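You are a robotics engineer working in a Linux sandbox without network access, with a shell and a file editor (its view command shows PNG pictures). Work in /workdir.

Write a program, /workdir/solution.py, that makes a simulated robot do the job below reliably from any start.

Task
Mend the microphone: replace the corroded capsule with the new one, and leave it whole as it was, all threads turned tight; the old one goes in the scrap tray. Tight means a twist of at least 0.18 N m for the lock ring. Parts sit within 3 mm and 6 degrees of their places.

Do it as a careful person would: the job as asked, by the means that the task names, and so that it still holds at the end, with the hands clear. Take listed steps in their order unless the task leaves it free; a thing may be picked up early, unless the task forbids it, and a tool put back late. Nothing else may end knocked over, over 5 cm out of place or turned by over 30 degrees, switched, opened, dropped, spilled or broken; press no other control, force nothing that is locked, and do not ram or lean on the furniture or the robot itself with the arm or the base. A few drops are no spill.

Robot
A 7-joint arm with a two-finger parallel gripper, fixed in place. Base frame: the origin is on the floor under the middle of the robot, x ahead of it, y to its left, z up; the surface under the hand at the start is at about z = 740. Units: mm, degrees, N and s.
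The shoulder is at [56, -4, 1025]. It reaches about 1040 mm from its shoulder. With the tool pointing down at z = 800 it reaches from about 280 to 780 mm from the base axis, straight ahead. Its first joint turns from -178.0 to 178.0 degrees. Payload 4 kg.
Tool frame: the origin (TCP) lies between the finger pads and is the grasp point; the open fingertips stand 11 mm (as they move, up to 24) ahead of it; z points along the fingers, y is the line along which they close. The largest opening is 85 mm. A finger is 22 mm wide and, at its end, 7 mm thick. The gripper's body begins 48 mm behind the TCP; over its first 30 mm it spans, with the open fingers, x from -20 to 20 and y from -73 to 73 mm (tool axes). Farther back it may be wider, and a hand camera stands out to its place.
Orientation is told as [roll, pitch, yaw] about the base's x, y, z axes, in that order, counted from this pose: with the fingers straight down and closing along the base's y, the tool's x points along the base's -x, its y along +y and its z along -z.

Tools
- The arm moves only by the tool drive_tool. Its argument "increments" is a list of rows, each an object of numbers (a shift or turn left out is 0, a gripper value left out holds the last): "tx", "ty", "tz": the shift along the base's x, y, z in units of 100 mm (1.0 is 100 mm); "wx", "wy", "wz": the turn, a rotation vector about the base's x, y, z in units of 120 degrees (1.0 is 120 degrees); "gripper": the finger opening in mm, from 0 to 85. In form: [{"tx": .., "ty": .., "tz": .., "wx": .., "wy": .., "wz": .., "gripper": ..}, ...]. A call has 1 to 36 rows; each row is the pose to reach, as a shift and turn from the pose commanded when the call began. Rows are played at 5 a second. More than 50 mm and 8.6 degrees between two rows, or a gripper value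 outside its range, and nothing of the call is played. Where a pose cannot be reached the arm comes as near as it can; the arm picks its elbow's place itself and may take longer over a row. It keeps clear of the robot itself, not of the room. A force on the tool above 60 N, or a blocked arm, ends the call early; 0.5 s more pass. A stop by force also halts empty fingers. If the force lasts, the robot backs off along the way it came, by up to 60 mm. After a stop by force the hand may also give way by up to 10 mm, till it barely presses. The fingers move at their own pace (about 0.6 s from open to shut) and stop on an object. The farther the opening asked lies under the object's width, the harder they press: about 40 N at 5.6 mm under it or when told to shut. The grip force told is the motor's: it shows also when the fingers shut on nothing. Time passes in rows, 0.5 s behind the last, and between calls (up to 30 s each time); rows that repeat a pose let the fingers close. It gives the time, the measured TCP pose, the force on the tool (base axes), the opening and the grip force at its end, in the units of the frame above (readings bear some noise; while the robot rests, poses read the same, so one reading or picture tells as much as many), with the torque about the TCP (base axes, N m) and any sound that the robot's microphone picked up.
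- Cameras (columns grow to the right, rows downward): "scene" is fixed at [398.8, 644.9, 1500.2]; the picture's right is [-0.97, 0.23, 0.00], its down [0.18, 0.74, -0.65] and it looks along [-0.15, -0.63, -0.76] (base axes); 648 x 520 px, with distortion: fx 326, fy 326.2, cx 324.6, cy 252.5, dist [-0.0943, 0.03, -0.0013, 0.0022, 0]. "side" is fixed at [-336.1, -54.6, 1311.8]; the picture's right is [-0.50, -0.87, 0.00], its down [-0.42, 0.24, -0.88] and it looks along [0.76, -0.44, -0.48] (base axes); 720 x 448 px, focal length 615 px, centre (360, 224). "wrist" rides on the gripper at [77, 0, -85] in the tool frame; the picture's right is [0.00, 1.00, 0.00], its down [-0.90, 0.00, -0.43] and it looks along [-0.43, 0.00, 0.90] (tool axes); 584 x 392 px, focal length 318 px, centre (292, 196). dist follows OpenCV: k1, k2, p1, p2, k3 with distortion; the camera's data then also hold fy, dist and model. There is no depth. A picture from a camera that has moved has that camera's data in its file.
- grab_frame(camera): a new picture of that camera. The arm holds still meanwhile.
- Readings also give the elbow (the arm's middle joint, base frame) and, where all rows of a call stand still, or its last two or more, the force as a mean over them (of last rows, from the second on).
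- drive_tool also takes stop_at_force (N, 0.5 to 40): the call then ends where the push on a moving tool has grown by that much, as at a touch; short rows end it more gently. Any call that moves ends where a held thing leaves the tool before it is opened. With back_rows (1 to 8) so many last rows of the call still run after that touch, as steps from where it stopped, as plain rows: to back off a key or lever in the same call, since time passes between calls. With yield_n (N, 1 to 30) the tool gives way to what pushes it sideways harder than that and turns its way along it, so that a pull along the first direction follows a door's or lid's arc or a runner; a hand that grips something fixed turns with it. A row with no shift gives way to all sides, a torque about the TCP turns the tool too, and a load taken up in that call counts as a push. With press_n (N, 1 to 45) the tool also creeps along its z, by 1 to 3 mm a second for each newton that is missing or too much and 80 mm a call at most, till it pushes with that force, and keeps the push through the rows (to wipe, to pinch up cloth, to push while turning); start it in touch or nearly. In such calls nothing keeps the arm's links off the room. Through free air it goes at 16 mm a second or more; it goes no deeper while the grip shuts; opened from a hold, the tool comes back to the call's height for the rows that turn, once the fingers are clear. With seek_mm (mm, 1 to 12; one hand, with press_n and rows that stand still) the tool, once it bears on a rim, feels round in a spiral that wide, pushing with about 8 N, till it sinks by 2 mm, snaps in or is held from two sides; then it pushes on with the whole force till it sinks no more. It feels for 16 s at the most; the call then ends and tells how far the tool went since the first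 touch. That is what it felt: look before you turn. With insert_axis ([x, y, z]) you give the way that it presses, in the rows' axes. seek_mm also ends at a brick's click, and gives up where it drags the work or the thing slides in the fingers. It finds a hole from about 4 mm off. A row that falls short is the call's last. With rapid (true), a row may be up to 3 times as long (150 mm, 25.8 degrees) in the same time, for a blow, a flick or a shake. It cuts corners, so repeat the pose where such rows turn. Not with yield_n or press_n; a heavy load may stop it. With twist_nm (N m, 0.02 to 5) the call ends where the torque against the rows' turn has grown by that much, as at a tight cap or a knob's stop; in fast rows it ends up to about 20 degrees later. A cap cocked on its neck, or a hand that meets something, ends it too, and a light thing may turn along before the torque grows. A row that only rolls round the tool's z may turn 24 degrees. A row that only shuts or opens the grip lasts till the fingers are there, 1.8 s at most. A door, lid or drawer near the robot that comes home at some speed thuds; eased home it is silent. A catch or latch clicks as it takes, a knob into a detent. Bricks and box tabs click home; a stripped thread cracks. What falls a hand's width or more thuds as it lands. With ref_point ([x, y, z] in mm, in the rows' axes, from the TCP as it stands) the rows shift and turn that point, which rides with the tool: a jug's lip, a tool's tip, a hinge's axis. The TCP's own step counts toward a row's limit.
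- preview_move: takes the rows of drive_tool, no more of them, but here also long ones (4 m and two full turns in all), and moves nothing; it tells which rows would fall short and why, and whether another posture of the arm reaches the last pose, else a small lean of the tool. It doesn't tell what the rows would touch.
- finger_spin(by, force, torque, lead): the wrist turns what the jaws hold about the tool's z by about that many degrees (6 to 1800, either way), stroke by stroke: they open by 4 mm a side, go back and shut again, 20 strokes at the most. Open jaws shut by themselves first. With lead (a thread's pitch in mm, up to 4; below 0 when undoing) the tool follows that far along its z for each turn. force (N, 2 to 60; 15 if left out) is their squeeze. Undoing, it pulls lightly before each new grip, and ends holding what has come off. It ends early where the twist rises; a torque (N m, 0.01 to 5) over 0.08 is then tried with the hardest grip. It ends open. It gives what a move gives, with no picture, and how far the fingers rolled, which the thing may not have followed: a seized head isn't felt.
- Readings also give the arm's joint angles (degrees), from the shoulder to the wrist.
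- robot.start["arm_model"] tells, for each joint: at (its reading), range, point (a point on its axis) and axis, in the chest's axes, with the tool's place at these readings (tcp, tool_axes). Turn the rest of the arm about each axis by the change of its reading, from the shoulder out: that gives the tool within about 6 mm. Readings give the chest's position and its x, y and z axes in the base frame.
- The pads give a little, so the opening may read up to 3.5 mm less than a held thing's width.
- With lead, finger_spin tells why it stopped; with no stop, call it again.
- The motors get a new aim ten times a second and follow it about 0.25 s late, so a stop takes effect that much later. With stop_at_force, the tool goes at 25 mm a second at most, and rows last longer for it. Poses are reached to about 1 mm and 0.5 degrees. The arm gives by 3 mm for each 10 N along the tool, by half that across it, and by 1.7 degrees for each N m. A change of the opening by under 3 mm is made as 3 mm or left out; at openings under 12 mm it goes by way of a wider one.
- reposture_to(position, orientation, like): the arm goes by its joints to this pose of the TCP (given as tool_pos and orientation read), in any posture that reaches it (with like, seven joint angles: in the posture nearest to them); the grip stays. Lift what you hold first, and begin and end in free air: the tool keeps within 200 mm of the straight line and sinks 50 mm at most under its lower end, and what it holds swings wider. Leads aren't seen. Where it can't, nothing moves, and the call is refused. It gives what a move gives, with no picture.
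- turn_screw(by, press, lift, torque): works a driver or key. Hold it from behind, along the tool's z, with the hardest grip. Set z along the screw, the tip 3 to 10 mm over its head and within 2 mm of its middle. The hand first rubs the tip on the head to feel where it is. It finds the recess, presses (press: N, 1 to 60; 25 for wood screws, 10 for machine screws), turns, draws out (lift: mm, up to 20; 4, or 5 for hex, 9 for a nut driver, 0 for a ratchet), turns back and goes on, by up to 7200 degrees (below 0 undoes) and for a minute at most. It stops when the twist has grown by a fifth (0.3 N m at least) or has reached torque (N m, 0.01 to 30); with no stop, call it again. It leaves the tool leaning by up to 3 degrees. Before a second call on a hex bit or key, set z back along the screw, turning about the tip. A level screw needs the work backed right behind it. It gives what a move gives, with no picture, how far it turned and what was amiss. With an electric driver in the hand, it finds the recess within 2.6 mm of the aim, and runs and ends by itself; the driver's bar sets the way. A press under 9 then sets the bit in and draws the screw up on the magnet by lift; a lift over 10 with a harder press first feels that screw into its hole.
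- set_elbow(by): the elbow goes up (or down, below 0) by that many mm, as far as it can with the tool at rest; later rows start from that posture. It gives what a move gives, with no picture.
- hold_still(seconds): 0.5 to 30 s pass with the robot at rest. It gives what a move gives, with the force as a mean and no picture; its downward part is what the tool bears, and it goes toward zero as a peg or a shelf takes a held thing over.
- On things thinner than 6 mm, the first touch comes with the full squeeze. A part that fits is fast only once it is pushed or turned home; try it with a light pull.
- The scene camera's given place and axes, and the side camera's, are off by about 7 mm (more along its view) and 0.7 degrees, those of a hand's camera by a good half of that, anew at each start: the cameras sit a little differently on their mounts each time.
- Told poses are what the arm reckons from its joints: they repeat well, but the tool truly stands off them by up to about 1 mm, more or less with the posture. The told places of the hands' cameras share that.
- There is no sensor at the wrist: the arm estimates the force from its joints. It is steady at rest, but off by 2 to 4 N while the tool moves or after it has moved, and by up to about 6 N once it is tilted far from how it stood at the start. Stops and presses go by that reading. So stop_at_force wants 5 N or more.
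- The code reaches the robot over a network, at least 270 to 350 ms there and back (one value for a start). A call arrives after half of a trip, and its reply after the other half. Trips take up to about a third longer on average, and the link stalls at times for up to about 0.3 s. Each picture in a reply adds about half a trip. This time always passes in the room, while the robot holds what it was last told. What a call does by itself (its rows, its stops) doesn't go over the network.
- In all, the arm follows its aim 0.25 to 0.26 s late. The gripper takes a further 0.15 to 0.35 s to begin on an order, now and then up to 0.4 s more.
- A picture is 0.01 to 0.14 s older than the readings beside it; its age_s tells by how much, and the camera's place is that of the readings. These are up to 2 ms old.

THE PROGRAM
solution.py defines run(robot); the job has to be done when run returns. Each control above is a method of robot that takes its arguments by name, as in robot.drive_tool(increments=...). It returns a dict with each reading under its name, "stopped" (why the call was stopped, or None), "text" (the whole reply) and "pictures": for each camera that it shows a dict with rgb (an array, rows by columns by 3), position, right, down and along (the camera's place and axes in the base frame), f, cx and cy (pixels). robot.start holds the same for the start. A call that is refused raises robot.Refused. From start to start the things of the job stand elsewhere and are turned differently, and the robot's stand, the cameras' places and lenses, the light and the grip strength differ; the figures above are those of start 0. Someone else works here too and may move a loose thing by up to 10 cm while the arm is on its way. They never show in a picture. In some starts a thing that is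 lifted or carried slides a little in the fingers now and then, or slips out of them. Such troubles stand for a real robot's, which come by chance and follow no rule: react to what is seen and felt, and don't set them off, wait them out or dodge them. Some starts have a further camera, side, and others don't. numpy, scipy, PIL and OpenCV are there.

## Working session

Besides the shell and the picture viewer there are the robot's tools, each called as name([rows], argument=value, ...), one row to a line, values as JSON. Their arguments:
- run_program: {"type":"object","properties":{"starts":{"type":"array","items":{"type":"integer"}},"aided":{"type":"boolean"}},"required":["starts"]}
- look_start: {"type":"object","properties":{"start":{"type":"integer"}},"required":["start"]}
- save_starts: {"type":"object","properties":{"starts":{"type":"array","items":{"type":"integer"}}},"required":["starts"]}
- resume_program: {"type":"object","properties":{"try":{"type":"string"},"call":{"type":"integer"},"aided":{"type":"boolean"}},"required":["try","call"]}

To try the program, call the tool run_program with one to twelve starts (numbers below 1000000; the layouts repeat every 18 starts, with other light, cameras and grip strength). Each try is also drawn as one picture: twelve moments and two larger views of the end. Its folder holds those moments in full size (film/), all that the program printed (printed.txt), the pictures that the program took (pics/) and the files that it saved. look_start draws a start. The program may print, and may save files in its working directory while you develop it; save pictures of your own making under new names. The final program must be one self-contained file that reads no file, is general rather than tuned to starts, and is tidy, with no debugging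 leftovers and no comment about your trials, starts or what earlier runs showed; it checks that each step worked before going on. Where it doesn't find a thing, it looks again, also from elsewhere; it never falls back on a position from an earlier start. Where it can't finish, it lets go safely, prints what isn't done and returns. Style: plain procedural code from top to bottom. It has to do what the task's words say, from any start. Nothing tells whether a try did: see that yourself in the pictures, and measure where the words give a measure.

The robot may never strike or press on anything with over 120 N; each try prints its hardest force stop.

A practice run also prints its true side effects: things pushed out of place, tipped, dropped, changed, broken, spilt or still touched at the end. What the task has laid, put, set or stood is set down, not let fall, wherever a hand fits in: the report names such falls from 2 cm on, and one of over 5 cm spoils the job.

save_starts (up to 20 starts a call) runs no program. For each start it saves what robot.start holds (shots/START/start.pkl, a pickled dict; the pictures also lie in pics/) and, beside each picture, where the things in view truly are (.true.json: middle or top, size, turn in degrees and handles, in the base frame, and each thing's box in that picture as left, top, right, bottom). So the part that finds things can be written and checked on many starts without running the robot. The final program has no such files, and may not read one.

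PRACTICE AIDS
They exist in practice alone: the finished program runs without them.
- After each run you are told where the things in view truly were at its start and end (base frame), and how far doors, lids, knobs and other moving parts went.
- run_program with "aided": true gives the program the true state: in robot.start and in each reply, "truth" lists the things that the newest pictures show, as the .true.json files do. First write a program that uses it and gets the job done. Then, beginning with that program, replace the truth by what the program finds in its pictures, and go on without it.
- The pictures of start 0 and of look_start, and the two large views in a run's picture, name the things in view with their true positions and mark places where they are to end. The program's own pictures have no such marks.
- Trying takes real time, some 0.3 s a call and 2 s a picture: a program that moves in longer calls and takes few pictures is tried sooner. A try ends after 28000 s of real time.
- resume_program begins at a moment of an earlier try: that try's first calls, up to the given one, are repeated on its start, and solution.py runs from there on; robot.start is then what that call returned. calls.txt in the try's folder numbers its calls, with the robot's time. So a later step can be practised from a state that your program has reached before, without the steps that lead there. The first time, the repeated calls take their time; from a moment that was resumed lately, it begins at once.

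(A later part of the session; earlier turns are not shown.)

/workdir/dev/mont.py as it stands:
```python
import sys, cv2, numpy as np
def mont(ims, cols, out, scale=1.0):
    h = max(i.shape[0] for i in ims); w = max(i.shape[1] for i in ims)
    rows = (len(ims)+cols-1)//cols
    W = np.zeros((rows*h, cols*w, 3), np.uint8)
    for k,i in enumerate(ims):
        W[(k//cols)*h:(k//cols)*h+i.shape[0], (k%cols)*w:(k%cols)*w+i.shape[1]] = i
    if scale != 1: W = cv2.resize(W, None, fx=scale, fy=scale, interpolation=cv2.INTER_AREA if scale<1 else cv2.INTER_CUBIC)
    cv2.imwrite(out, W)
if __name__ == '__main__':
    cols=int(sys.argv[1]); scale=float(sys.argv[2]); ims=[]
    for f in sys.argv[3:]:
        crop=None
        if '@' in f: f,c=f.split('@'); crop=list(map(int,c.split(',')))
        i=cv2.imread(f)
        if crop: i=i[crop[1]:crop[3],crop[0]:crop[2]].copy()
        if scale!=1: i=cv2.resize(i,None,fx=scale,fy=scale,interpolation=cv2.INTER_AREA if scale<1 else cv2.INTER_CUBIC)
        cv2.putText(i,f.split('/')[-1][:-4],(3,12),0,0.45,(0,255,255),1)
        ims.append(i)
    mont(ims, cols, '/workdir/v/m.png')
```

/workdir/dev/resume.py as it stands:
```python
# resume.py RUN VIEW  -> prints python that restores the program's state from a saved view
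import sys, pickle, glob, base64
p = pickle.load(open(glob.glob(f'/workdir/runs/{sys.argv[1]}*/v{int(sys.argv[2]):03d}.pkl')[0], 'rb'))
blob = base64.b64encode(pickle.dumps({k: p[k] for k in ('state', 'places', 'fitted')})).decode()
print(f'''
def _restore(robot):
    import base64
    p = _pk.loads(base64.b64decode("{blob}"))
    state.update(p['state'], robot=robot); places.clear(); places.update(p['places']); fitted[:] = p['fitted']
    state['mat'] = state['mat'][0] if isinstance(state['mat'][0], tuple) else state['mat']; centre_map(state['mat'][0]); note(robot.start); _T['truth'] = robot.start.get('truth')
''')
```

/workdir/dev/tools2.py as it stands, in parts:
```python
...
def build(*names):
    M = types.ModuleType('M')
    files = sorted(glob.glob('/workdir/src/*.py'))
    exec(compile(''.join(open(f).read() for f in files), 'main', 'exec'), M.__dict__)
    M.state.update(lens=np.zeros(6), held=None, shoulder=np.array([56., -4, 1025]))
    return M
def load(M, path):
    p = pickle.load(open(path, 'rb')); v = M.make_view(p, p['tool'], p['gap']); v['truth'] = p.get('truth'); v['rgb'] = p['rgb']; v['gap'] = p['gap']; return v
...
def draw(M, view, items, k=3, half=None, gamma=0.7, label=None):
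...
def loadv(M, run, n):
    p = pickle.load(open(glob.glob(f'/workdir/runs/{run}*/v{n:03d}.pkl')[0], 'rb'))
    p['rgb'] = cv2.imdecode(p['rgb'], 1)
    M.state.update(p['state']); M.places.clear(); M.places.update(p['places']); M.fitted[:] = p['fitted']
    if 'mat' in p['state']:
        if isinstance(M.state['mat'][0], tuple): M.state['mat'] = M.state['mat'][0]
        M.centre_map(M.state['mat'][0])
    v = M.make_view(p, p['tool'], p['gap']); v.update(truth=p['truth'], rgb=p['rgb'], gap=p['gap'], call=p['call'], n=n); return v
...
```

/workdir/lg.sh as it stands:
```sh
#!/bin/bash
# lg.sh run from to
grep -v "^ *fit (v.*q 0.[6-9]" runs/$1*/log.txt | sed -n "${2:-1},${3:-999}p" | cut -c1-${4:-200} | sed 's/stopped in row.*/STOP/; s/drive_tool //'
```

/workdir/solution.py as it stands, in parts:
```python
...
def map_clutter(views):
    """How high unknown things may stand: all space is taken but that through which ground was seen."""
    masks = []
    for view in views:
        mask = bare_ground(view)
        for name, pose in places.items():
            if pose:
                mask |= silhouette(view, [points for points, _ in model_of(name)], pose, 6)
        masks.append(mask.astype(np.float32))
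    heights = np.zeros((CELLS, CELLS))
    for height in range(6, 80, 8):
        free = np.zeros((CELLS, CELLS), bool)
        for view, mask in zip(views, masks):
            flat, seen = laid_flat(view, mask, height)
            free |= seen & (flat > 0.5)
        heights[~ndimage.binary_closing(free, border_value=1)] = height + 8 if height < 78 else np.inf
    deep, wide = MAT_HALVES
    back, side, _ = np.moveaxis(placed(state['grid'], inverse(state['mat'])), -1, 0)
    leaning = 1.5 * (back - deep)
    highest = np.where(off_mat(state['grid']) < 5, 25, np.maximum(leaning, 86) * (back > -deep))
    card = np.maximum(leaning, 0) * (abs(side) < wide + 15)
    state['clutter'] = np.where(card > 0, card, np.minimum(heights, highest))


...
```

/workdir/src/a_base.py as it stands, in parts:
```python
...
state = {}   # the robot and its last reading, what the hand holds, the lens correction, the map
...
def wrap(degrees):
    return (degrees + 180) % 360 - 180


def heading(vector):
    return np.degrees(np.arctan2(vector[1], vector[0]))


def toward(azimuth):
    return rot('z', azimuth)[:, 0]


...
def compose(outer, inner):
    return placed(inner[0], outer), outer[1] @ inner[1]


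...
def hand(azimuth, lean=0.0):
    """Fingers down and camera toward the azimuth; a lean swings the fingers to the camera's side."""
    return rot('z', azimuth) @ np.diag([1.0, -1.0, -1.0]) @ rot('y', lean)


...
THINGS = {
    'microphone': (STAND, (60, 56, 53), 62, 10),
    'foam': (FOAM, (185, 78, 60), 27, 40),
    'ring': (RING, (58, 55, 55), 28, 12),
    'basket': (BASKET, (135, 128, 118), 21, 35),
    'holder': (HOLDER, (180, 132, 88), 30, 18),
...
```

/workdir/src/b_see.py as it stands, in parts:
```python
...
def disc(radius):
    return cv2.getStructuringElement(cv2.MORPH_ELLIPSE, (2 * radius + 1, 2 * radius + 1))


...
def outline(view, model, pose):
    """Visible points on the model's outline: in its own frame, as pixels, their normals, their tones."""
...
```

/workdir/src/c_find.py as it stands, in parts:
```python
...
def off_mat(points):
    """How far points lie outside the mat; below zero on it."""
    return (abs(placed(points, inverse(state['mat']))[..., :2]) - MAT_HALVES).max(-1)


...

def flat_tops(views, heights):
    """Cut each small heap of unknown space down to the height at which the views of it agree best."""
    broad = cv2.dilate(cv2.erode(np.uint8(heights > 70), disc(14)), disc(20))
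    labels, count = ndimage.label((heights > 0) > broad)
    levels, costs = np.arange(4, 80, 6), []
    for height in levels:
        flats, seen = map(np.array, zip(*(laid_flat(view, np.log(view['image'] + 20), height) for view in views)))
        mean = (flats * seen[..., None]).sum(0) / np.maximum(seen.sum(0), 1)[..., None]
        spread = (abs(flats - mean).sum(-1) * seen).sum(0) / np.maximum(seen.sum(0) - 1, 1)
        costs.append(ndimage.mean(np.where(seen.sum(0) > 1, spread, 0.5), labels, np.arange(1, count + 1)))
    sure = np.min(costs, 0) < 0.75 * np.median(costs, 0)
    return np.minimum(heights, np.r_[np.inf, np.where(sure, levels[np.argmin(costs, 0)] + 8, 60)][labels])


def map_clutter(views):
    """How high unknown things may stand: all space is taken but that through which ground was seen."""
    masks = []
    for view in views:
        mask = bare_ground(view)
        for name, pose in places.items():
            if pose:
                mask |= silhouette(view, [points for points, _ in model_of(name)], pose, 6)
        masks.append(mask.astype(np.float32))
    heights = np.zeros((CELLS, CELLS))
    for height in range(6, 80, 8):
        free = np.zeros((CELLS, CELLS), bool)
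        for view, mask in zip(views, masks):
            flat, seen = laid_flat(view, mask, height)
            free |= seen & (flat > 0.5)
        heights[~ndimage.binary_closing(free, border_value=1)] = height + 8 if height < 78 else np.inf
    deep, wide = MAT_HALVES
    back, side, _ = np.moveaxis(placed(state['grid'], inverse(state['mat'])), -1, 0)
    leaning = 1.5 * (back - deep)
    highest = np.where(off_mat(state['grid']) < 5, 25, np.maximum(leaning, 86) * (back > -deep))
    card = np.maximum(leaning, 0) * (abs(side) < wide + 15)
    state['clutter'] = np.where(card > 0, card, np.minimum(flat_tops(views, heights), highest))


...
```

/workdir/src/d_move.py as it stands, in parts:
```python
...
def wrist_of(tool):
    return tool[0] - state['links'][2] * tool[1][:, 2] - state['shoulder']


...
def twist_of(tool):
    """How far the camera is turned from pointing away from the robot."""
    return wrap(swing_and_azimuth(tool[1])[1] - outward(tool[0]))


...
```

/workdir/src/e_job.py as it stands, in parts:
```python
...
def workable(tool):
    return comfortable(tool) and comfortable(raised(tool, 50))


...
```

View /workdir/v/m.png

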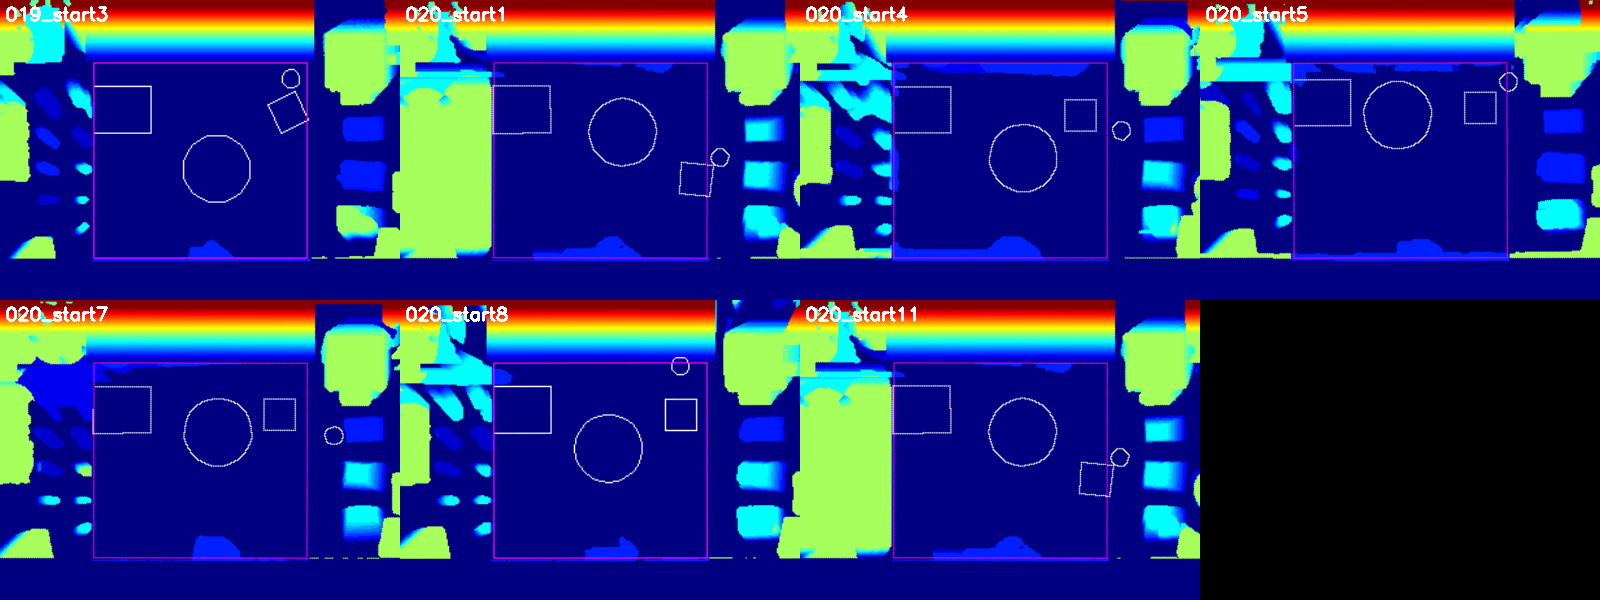

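```bash
cd /workdir && python - <<'EOF'
p='src/c_find.py'; s=open(p).read()
i=s.index('def flat_tops('); j=s.index('def map_clutter(')
s=s[:i]+s[j:]
s=s.replace("""    highest = np.where(off_mat(state['grid']) < 5, 25, np.maximum(leaning, 86) * (back > -deep))
""","""    broad = cv2.dilate(cv2.erode(np.uint8(heights > 70), disc(14)), disc(20))
    highest = np.where(off_mat(state['grid']) < 5, 18, np.maximum(leaning, np.where(broad, 84, 60)) * (back > -deep))
""").replace("np.minimum(flat_tops(views, heights), highest)","np.minimum(heights, highest)")
s=s.replace('"""How high unknown things may stand: all space is taken but that through which ground was seen."""','''"""How high unknown things may stand: all space is taken but that through which ground was seen.

    Only broad things beside the mat are taken to be tall, and cards lean back behind it.
    """''')
open(p,'w').write(s)
EOF
cd dev; cat > t15.py <<'EOF'
from tools2 import *
import json
np.set_printoptions(precision=0,suppress=True,linewidth=200)
M=build(); loadv(M,'020_start5',13)
def joints(tool):
    upper, lower, _ = M.state['links']; wrist = M.wrist_of(tool); span = np.linalg.norm(wrist)
    if span>upper+lower: return None
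    rise = np.arcsin(wrist[2] / span) - np.arccos((span ** 2 + lower ** 2 - upper ** 2) / (2 * span * lower))
    forearm = np.cos(rise) * M.toward(M.heading(wrist)) + np.sin(rise) * M.UP
    hinge = np.cross(tool[1][:, 2], forearm); bend = np.degrees(np.arccos(forearm @ tool[1][:, 2]))
    roll = np.degrees(np.arctan2(-hinge @ tool[1][:, 0], hinge @ tool[1][:, 1]))
    side=M.toward(M.heading(wrist)+90); j5=np.degrees(np.arctan2(np.cross(side,hinge)@forearm, -side@hinge))
    return int(span),int(np.hypot(*wrist[:2])),int(bend),int(j5),int(M.wrap(roll-M.twist_of(tool)))
for r in (280,350,450,550):
    for az in (0,30,45,60,75,90,120,135,150):
        spot=np.array([60+r,0,765.]); t=(spot,M.hand(az,55))
        print(r,az,joints(t),M.workable(t),'min bend on the way',min(joints((spot+[0,0,180],M.hand(az,l)))[2] for l in range(0,56,5)))
EOF
python t15.py
```

```text
/workdir/dev/t15.py:8: RuntimeWarning: invalid value encountered in arccos
  rise = np.arcsin(wrist[2] / span) - np.arccos((span ** 2 + lower ** 2 - upper ** 2) / (2 * span * lower))
Traceback (most recent call last):
  File "/workdir/dev/t15.py", line 17, in <module>
    print(r,az,joints(t),M.workable(t),'min bend on the way',min(joints((spot+[0,0,180],M.hand(az,l)))[2] for l in range(0,56,5)))
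               ~~~~~~^^^
  File "/workdir/dev/t15.py", line 13, in joints
    return int(span),int(np.hypot(*wrist[:2])),int(bend),int(j5),int(M.wrap(roll-M.twist_of(tool)))
                                               ~~~^^^^^^
ValueError: cannot convert float NaN to integer
```

```bash
cd /workdir/dev; sed -i 's/if span>upper+lower: return None/if not 110<span<upper+lower: return (0,0,0)/; s/for r in (280,350,450,550)/for r in (300,400,550)/' t15.py; python t15.py; python - <<'EOF'
import pickle
s=pickle.load(open('/workdir/shots/0/start.pkl','rb')); print(s['arm_model']['range'])
EOF
```

```text
300 0 (0, 0, 0) False min bend on the way 0
300 30 (171, 150, 72, -121, -150) False min bend on the way 33
300 45 (231, 216, 54, -101, 172) False min bend on the way 42
300 60 (291, 279, 50, -78, 137) False min bend on the way 48
300 75 (348, 338, 53, -60, 107) False min bend on the way 51
300 90 (401, 392, 59, -46, 83) False min bend on the way 53
300 120 (486, 479, 73, -27, 48) False min bend on the way 53
300 135 (518, 511, 79, -20, 34) False min bend on the way 53
300 150 (540, 534, 84, -13, 21) False min bend on the way 53
400 0 (167, 146, 112, -180, -180) False min bend on the way 3
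400 30 (235, 220, 70, -128, 178) False min bend on the way 29
400 45 (295, 284, 57, -104, 150) False min bend on the way 40
400 60 (359, 350, 54, -81, 120) False min bend on the way 49
400 75 (422, 414, 59, -62, 93) False min bend on the way 55
400 90 (480, 473, 67, -48, 71) True min bend on the way 57
400 120 (576, 570, 85, -29, 38) True min bend on the way 57
400 135 (611, 606, 93, -22, 26) True min bend on the way 57
400 150 (637, 632, 100, -15, 16) False min bend on the way 57
550 0 (307, 296, 65, -180, -180) False min bend on the way 0
550 30 (363, 353, 54, -128, 149) False min bend on the way 29
550 45 (419, 411, 52, -101, 122) False min bend on the way 43
550 60 (483, 476, 56, -78, 94) True min bend on the way 55
550 75 (548, 542, 66, -61, 70) True min bend on the way 65
550 90 (611, 605, 78, -49, 51) True min bend on the way 70
550 120 (716, 711, 110, -35, 18) False min bend on the way 70
550 135 (0, 0, 0) False min bend on the way 0
550 150 (0, 0, 0) False min bend on the way 0
[[-175.0, 175.0], [-126.0, 126.0], [-175.0, 175.0], [2.0, 145.0], [-175.0, 175.0], [-117.0, 117.0], [-175.0, 175.0]]
```

```bash
cd /workdir/dev && cat > t16.py <<'EOF'
from tools2 import *
import os
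M=build(); out={}
for d in sorted(glob.glob('/workdir/runs/0[12]*')):
    run=os.path.basename(d)
    if run<'014' or run[:3] in('016','017'): continue
    for f in sorted(glob.glob(d+'/v*.pkl')):
        p=pickle.load(open(f,'rb'))
        if p['state'].get('held'): out.setdefault(p['state']['held']+('F' if p['gap']<20 else ''),[]).append((run,int(f[-7:-4])))
pickle.dump(out,open('held.pkl','wb'))
ims=[]
for key in ('new capsuleF','new capsule','basket','ring','foam'):
    print(key,len(out[key]))
    for run,n in [x for x in out[key] if x[0]>'019_start3'][:4]:
        v=loadv(M,run,n); im=draw(M,v,[],2,label=f'{run} {n}')
        for u in M.outline(dict(v,hidden=v['fingers']),M.THINGS[M.state['held']][0],M.compose(v['tool'],M.state['hold']))[1]: cv2.circle(im,tuple(int((x+.5)*2) for x in u),1,(255,0,255),-1)
        ims.append(im[280:780,360:810] if 'caps' not in key else cv2.resize(im[330:663,435:735],(450,500)))
    while len(ims)%4: ims.append(ims[-1]*0)
mont(ims[:12],4,'/workdir/v/m.png')
EOF
python t16.py
```

```text
new capsuleF 6
new capsule 6Traceback (most recent call last):
  File "/workdir/dev/t16.py", line 16, in <module>
    for u in M.outline(dict(v,hidden=v['fingers']),M.THINGS[M.state['held']][0],M.compose(v['tool'],M.state['hold']))[1]: cv2.circle(im,tuple(int((x+.5)*2) for x in u),1,(255,0,255),-1)
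                                                   ~~~~~~~~^^^^^^^^^^^^^^^^^
KeyError: None
```

View /workdir/v/m.png

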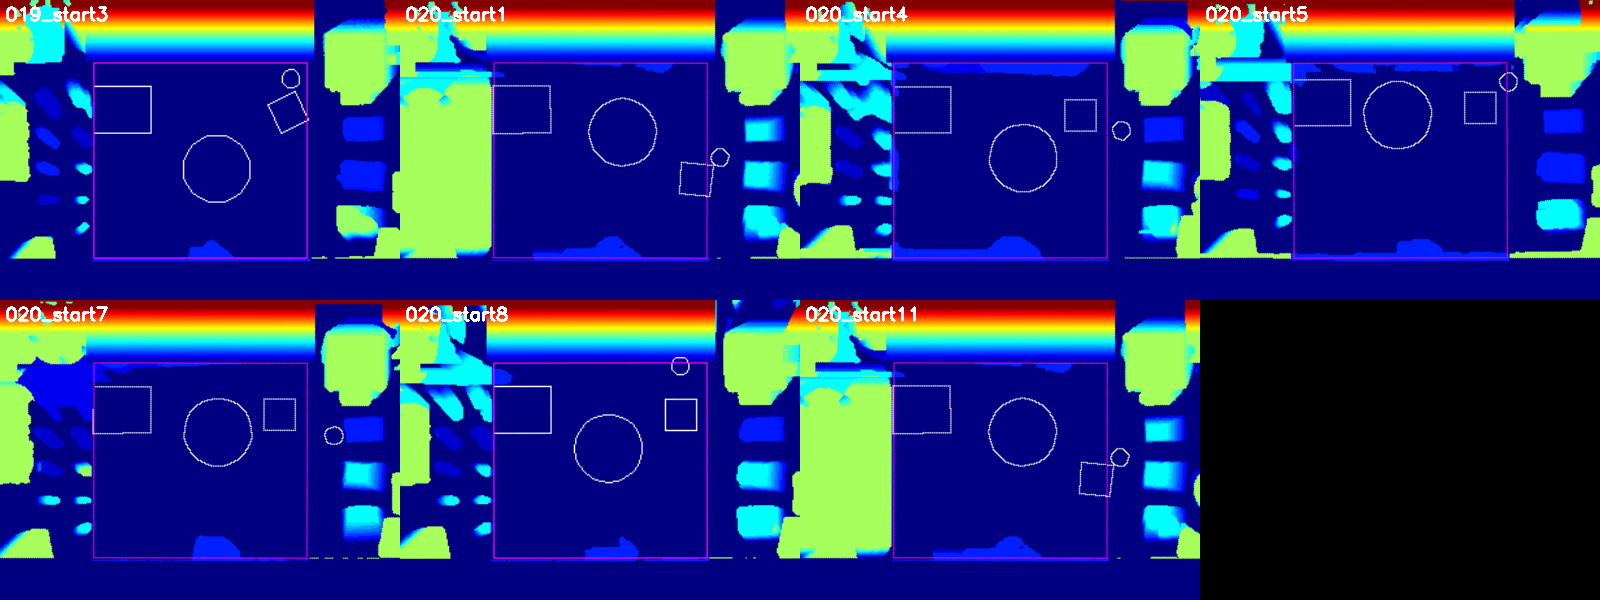

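```bash
cd /workdir/dev && sed -i "s#glob.glob(f'/workdir/runs/{run}\*/v{n:03d}.pkl')\[0\]#sorted(glob.glob(f'/workdir/runs/{run}*/v{n:03d}.pkl'), key=len)[0]#" tools2.py && sed -i "s#glob.glob(f'/workdir/runs/{sys.argv\[1\]}\*/v{int(sys.argv\[2\]):03d}.pkl')\[0\]#sorted(glob.glob(f'/workdir/runs/{sys.argv[1]}*/v{int(sys.argv[2]):03d}.pkl'), key=len)[0]#" resume.py && sed -i 's#runs/\$1\*/log.txt#$(ls -d runs/$1* | head -1)/log.txt#' ../lg.sh && rm ../v/m.png && python t16.py
```

```text
new capsuleF 6
new capsule 6
basket 6
ring 5
foam 8
```

View /workdir/v/m.png

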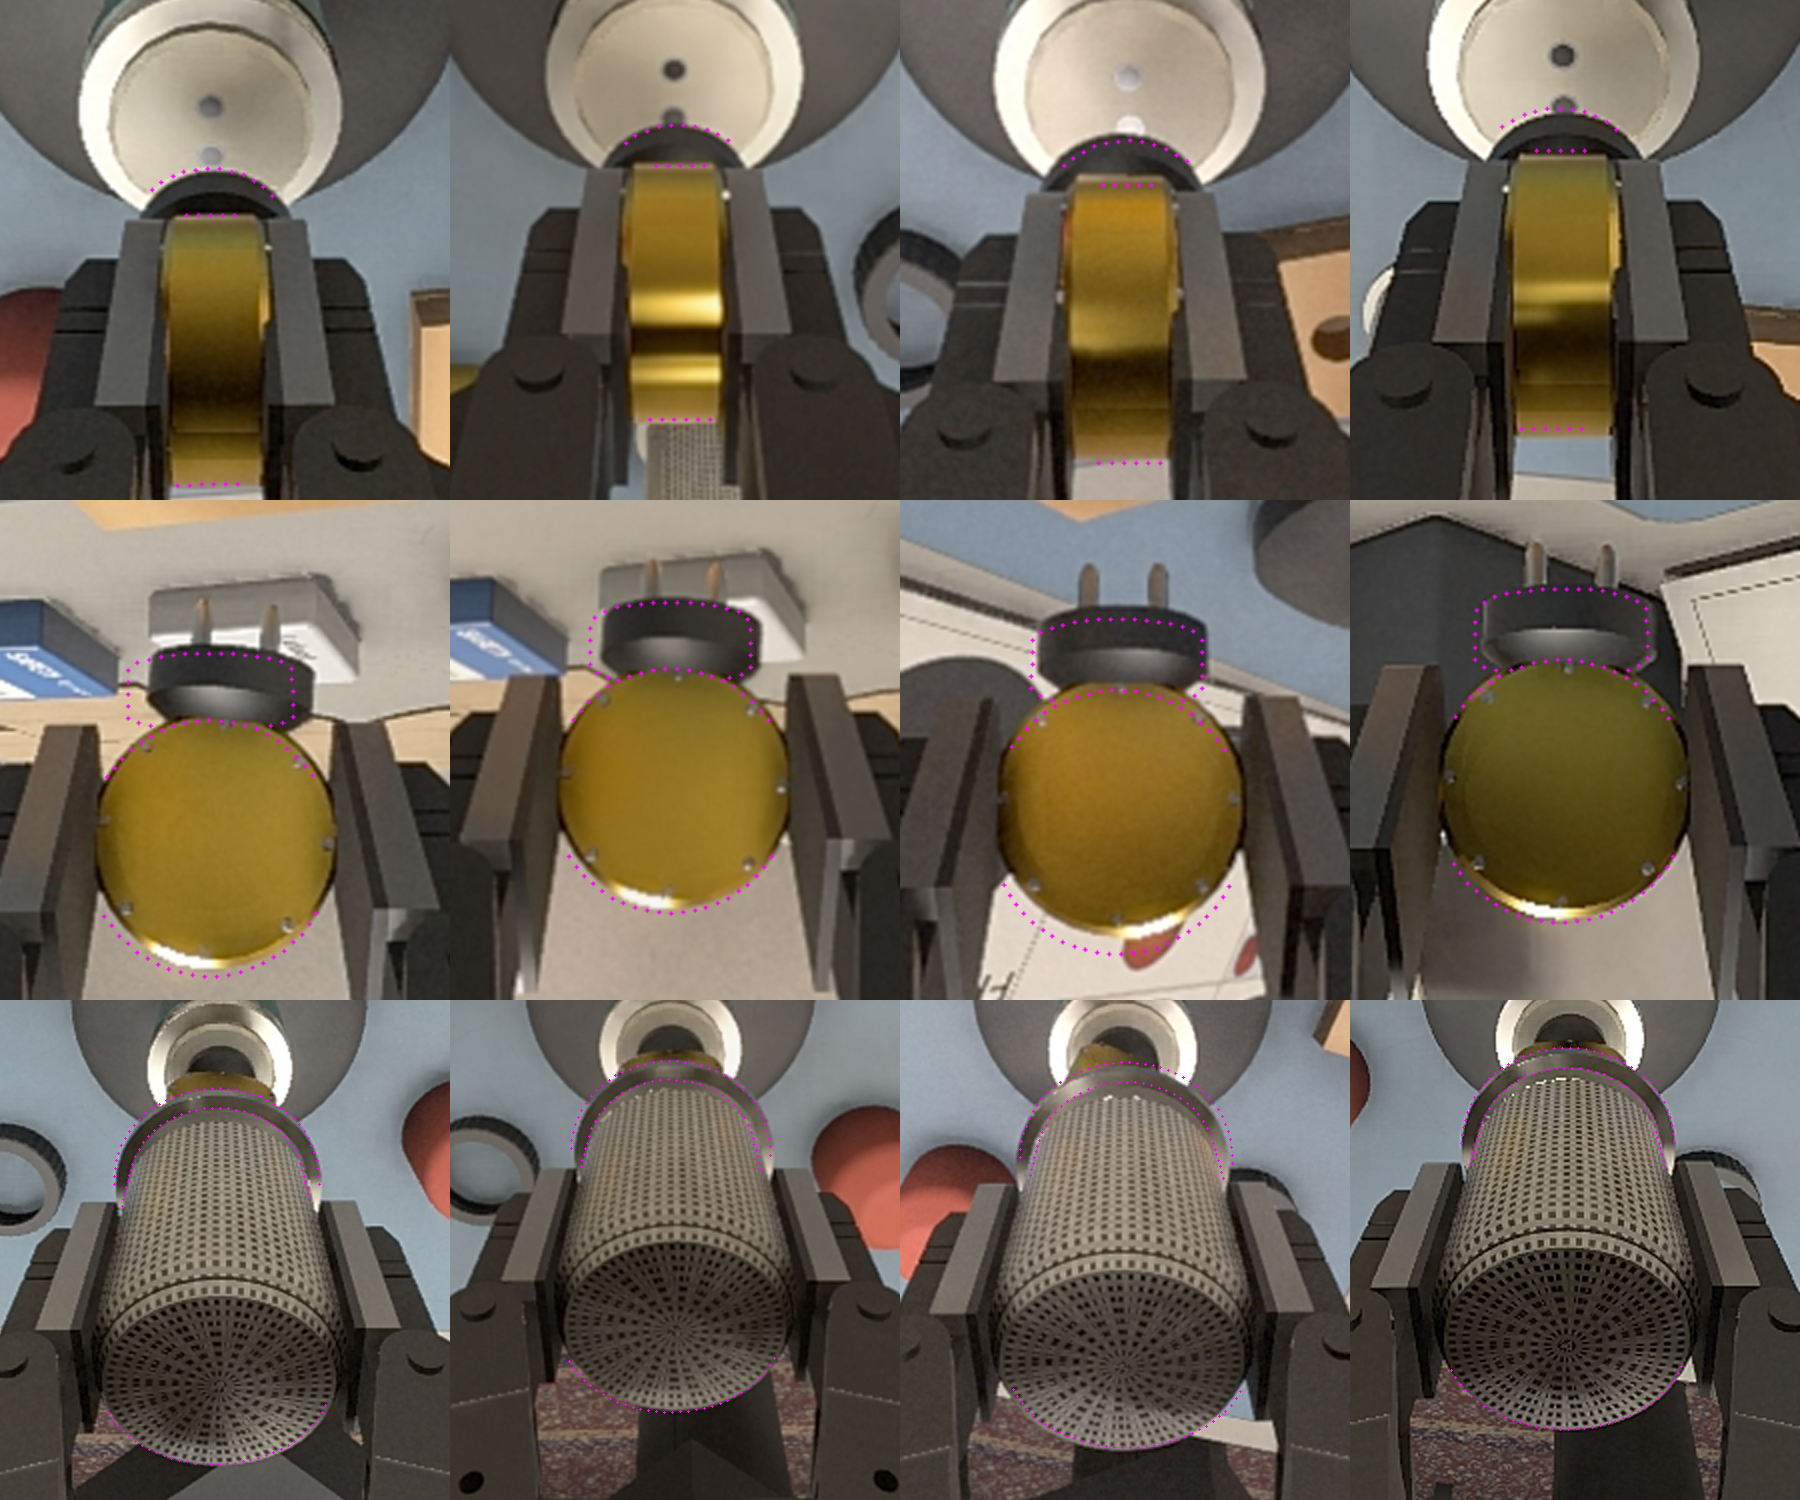

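```bash
cd /workdir && wc -l src/*.py && cat mk.sh && cat src/a_base.py src/b_see.py
```

```text
  181 src/a_base.py
  124 src/b_see.py
  156 src/c_find.py
  146 src/d_move.py
  495 src/e_job.py
 1102 total
#!/bin/bash
# mk.sh [dev|final] [extra]
cd /workdir; cat src/*.py > solution.py
if [ "$1" != final ]; then cat dev/hooks.py >> solution.py; fi
if [ -n "$2" ]; then cat $2 >> solution.py; fi
python -m py_compile solution.py && rm -rf __pycache__
"""Mend the microphone: swap its corroded capsule for the new one and close it up again.

Everything is found with the wrist camera, by fitting outlines of simple solids to the edges in
its pictures. A pose is a pair (position, rotation matrix); lengths are mm, angles degrees.
"""
import cv2
import numpy as np
from scipy import ndimage
from scipy.optimize import least_squares
from scipy.spatial.transform import Rotation

TABLE = 740.0
CRUISE = 945.0          # tool height at which held parts pass over the microphone
CELL, CELLS = 2.5, 400  # the map of the bench
UP = np.array([0.0, 0.0, 1.0])

state = {}   # the robot and its last reading, what the hand holds, the lens correction, the map
places = {}  # the things that stand on the bench, each with its last seen pose or None
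fitted = []  # the parts that are on the microphone, the outermost last


# ---------------------------------------------------------------- geometry

def rot(axis, degrees):
    return Rotation.from_euler(axis, degrees, degrees=True).as_matrix()


def turn_by(vector):
    return Rotation.from_rotvec(vector, degrees=True).as_matrix()


def turn_of(matrix):
    return Rotation.from_matrix(matrix).as_rotvec(degrees=True)


def wrap(degrees):
    return (degrees + 180) % 360 - 180


def heading(vector):
    return np.degrees(np.arctan2(vector[1], vector[0]))


def toward(azimuth):
    return rot('z', azimuth)[:, 0]


def at_height(point, z):
    return np.array([point[0], point[1], z])


def upright(point, yaw=0.0):
    return np.array(point, float), rot('z', yaw)


def placed(points, pose):
    return points @ pose[1].T + pose[0]


def compose(outer, inner):
    return placed(inner[0], outer), outer[1] @ inner[1]


def inverse(pose):
    return -pose[0] @ pose[1], pose[1].T


def raised(pose, by):
    return pose[0] + by * UP, pose[1]


def nudged(pose, step):
    """Shift a pose, turn it about the outer axes, and turn it about its own."""
    return pose[0] + step[:3], turn_by(step[3:6]) @ pose[1] @ turn_by(step[6:9])


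def distance(pose, other):
    return np.linalg.norm(pose[0] - other[0])


def hand(azimuth, lean=0.0):
    """Fingers down and camera toward the azimuth; a lean swings the fingers to the camera's side."""
    return rot('z', azimuth) @ np.diag([1.0, -1.0, -1.0]) @ rot('y', lean)


# ---------------------------------------------------------------- shapes

def lathe(*circles):
    angles = np.linspace(0, 2 * np.pi, 48, endpoint=False)
    return np.vstack([np.c_[r * np.cos(angles), r * np.sin(angles), np.full(48, z)] for r, z in circles])


def box(xs, ys, zs):
    return np.array([(x, y, z) for x in xs for y in ys for z in zs], float)


def lifted(model, by):
    return [(points + by * UP, tone) for points, tone in model]


# A model is a list of convex parts, each with the colour change expected across its outline.
# ANY accepts every change; a part with None only hides others. Flat parts are marks on top.
ANY, DARK = (0, 0, 0), (-0.4, -0.4, -0.4)
RED, YELLOW, BLUE, WOOD, BLACK = (1, -0.5, -0.5), (0.5, 0.5, -1), (-1, 0, 0.7), (1, 0, -0.7), (0.3, 0, -1)
MAT_HALVES = (188, 205)
MAT = [(box((-1, 1), (-1, 1), (0,)) * (*MAT_HALVES, 0), BLUE)]
STAND = [(lathe((64.8, 0), (64.8, 10.3)), BLACK), (lathe((25, 10), (25, 80)), None)]
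FOAM = [(lathe((28.6, 0), (28.6, 41.6), (17.5, 57)), RED)]
RING = [(lathe((28.3, 0), (28.3, 16)), DARK), (lathe((21.3, 16)), ANY)]
BASKET = [(lathe((24.3, 0), (24.3, 1.5)), ANY), (lathe((20.5, 2), (20.5, 53.5), (17.8, 60)), ANY)]
CAPSULE = [(lathe((16.1, -5.9), (16.1, 5.9))[:, [0, 2, 1]], ANY), (lathe((11.7, -24), (11.7, -17.5)), DARK)]
SOCKET = [(lathe((1.9, 85)) + [x, 0, 0], DARK) for x in (-5, 5)]
HOLDER = [(box((-30, 30), (-30, 30), (0, 18)), None), (box((-30, 30), (-30, 30), (18,)), WOOD),
          (lathe((8, 18)), DARK)]
TRAY = [(box((-55, 55), (-45, 45), (0, 22)), None), (box((-55, 55), (-45, 45), (22,)), YELLOW)]

# For each thing: its model, its colour, the radius of that patch of colour and its height.
THINGS = {
    'microphone': (STAND, (60, 56, 53), 62, 10),
    'foam': (FOAM, (185, 78, 60), 27, 40),
    'ring': (RING, (58, 55, 55), 28, 12),
    'basket': (BASKET, (135, 128, 118), 21, 35),
    'holder': (HOLDER, (180, 132, 88), 30, 18),
    'tray': (TRAY, (205, 162, 59), 48, 12),
    'new capsule': (CAPSULE, (130, 92, 22), 15, 13),
    'old capsule': (CAPSULE, (85, 90, 68), 15, 13),
}

# For each part: the height of its seat on the microphone, how far above that it is clear of what
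# it fits over, how far above its origin it is gripped, its width there and the opening asked.
SEAT = {'old capsule': 110, 'new capsule': 110, 'basket': 80, 'ring': 72, 'foam': 94}
ENTRY = {'old capsule': 10, 'new capsule': 10, 'basket': 47, 'ring': 68, 'foam': 46}
GRIP = {'old capsule': 10, 'new capsule': 10, 'basket': 46, 'ring': 24, 'foam': 32}
WIDTH = {'old capsule': 12, 'new capsule': 12, 'basket': 41, 'ring': 57, 'foam': 57}
SQUEEZE = {'old capsule': 0, 'new capsule': 0, 'basket': 0, 'ring': 0, 'foam': 50}
IN_HOLDER = 42  # the height of a capsule's middle when it stands in the holder

# How far a fit may go: three shifts, three turns about outer axes, three about the thing's own.
SLIDING = (8, 8, 0, 0, 0, 0, 0, 0, 0)
TURNING = (6, 6, 0, 0, 0, 10, 0, 0, 0)
LYING = (4, 4, 0, 0, 0, 10, 2, 0, 0)


def model_of(name):
    """A thing's model, with what it carries just now."""
    if name != 'microphone':
        return THINGS[name][0]
    if not fitted:
        return STAND + SOCKET
    top = 'basket' if fitted[-1] == 'ring' else fitted[-1]
    collar = [(lathe((29, 72), (29, 88)), None)] if 'ring' in fitted else []
    return STAND + collar + lifted(BASKET[1:] if top == 'basket' else THINGS[top][0], SEAT[top])


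def slack_of(name):
    if 'capsule' in name:
        return LYING
    keyed = name in ('holder', 'tray') or name == 'microphone' and 'basket' not in fitted
    return TURNING if keyed else SLIDING


def fingertip(gap):
    """How far the fingertips stand ahead of the grasp point."""
    return np.interp(gap, [12, 33, 42, 58, 72, 85], [23.8, 23, 22, 19.1, 15.7, 11])


def finger_parts(gap):
    tip, half = fingertip(gap), gap / 2
    finger = np.vstack([box((-11, 11), (half, half + 7), (tip,)), box((-12, 12), (half, half + 13), (tip - 40,))])
    link = np.vstack([box((-14, 14), (half + 3, half + 20), (tip - 38,)), box((-20, 20), (12, 58 + gap / 5.3), (-48, -62))])
    return [finger, link, finger * [1, -1, 1], link * [1, -1, 1]]


def hand_points(gap):
    """Points all over the fingers, the knuckles, the camera and the wrist, in the tool's frame."""
    parts = finger_parts(gap) + [box((-20, 20), (-70, 70), (-60, -95)), box((60, 102), (-18, 18), (-76, -115)),
                                 box((30, 87), (-48, 48), (-136, -175))]
    shares = np.linspace(0, 1, 8)[:, None, None, None]
    points = [(part[:, None] + shares * (part - part[:, None])).reshape(-1, 3) for part in parts]
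    points += [lathe((48, z))[::3] for z in range(-78, -370, -18)]
    return np.unique(np.vstack(points).round(), axis=0)


# ---------------------------------------------------------------- pictures

def project(view, points, lens=None):
    lens = state['lens'] if lens is None else lens
    local = ((points - view['position']) @ view['axes'] - lens[:3]) @ turn_by(lens[3:])
    return local[..., :2] / np.maximum(local[..., 2:], 1.0) * view['f'] + view['centre']


def sample(image, pixels):
    pixels = np.clip(pixels, -10, 5000).astype(np.float32)
    return cv2.remap(image, pixels[..., 0], pixels[..., 1], cv2.INTER_LINEAR, borderMode=cv2.BORDER_REPLICATE)


def disc(radius):
    return cv2.getStructuringElement(cv2.MORPH_ELLIPSE, (2 * radius + 1, 2 * radius + 1))


def silhouette(view, parts, pose, margin):
    mask = np.zeros(view['image'].shape[:2], np.uint8)
    for points in parts:
        pixels = np.clip(project(view, placed(points, pose)), -5000, 5000)
        cv2.fillConvexPoly(mask, cv2.convexHull(pixels.round().astype(np.int32)), 1)
    return cv2.dilate(mask, disc(margin))


def make_view(picture, tool, gap):
    view = {'image': cv2.GaussianBlur(picture['rgb'].astype(np.float32), (0, 0), 0.7), 'tool': tool,
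            'position': np.array(picture['position']), 'f': picture['f'],
            'axes': np.c_[picture['right'], picture['down'], picture['along']],
            'centre': np.array([picture['cx'], picture['cy']]) - 0.5}
    hidden = silhouette(view, finger_parts(gap), tool, 4)
    hidden[:4] = hidden[-4:] = hidden[:, :4] = hidden[:, -4:] = 1
    view['fingers'] = hidden.astype(np.float32)
    if state['held']:
        hidden |= silhouette(view, [points for points, _ in model_of(state['held'])], compose(tool, state['hold']), 10)
    view['hidden'] = hidden.astype(np.float32)
    return view


def look():
    picture = state['robot'].grab_frame(camera='wrist')['pictures']['wrist']
    return make_view(picture, tool_pose(), state['reading']['finger_gap'])


def outline(view, model, pose):
    """Visible points on the model's outline: in its own frame, as pixels, their normals, their tones."""
    hulls = []
    for k, (points, tone) in enumerate(model):
        world = placed(points, pose)
        pixels = project(view, world)
        order = cv2.convexHull(pixels.astype(np.float32), returnPoints=False)[:, 0]
        depth = np.linalg.norm(world.mean(0) - view['position']) if np.ptp(points[:, 2]) else -k
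        sides = np.roll(pixels[order], -1, 0) - pixels[order]
        lengths = np.linalg.norm(sides, axis=1) + 1e-9
        hulls.append((depth, points[order], pixels[order], sides[:, ::-1] * [1, -1] / lengths[:, None], lengths, tone))
    found = []
    for depth, points, _, normals, lengths, tone in hulls:
        if tone is None:
            continue
        ends = np.cumsum(lengths)
        way = np.linspace(0, ends[-1], int(np.clip(ends[-1] / 4, 16, 160)), endpoint=False) + 0.5
        k = np.minimum(np.searchsorted(ends, way), len(ends) - 1)
        spots = points[k] + (1 - (ends[k] - way) / lengths[k])[:, None] * (np.roll(points, -1, 0) - points)[k]
        pixels = project(view, placed(spots, pose))
        visible = sample(view['hidden'], pixels[None])[0] == 0
        for other_depth, _, corners, outward, _, _ in hulls:
            if other_depth < depth:
                visible &= (pixels @ outward.T - (corners * outward).sum(1)).max(1) > 2
        found.append(np.c_[spots, pixels, normals[k], np.tile(tone, (len(k), 1))][visible])
    return np.split(np.vstack(found), [3, 5, 7], axis=1)


def edges(view, pixels, normals, tones, reach):
    """For each outline point the offset to the best edge within reach, and a weight from 0 to 1."""
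    steps = np.arange(-reach - 1.5, reach + 1.6, 0.5)
    line = pixels[:, None] + steps[:, None] * normals[:, None]
    sideways = normals[:, None, ::-1] * [1, -1]
    colours = sum(sample(view['image'], line + k * sideways) for k in (-1.3, 0, 1.3)) / 3
    change = colours[:, :-4] - colours[:, 4:]
    strength = np.where(tones.any(1)[:, None], (change * tones[:, None]).sum(2), 0.6 * np.linalg.norm(change, axis=2))
    steps = steps[2:-2]
    peaks = (strength[:, 1:-1] >= strength[:, :-2]) & (strength[:, 1:-1] >= strength[:, 2:])
    k = np.argmax(peaks * strength[:, 1:-1] * np.exp(-0.7 * (steps[1:-1] / reach) ** 2), 1) + 1
    before, best, after = (strength[np.arange(len(k)), k + d] for d in (-1, 0, 1))
    offsets = steps[k] + 0.5 * np.clip((after - before) / np.maximum(2 * (2 * best - before - after), 1e-6), -1, 1)
    return offsets, np.clip(best / 12 - 0.2, 0, 1) * (best >= before) * (best >= after)


def match(views, model, pose, reach):
    matches = []
    for view in views:
        spots, pixels, normals, tones = outline(view, model, pose)
        if len(spots):
            matches.append((view, spots, pixels, normals) + edges(view, pixels, normals, tones, reach))
    return matches


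def agreement(views, model, pose, tolerance=1.5):
    """The share of the model's outline that lies on edges."""
    scores = [weights * np.exp(-(offsets / tolerance) ** 2) for *_, offsets, weights in match(views, model, pose, 2 * tolerance)]
    return sum(s.sum() for s in scores) / (sum(len(s) for s in scores) + 5)


def fit(views, model, pose, slack, reaches=(6, 4, 2.5, 2.5), lens_slack=(0,) * 6):
    """Move the pose, and the lens if it has slack, until the outline lies on the edges."""
    scale, lens = np.r_[slack, lens_slack], state['lens']
    free = (np.eye(15) * scale)[scale > 0]
    x = np.zeros(len(free))

    def misses(x):
        step = x @ free
        trial = nudged(pose, step)
        return np.concatenate([x] + [
            weights * (((project(view, placed(spots, trial), lens + step[9:]) - pixels) * normals).sum(1) - offsets)
            for view, spots, pixels, normals, offsets, weights in matches])

    for reach in reaches:
        matches = match(views, model, nudged(pose, x @ free), reach)
        x = least_squares(misses, x, loss='cauchy', f_scale=reach / 4, max_nfev=12).x
        state['lens'] = lens + (x @ free)[9:]
    pose = nudged(pose, x @ free)
    return pose, agreement(views, model, pose)
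```

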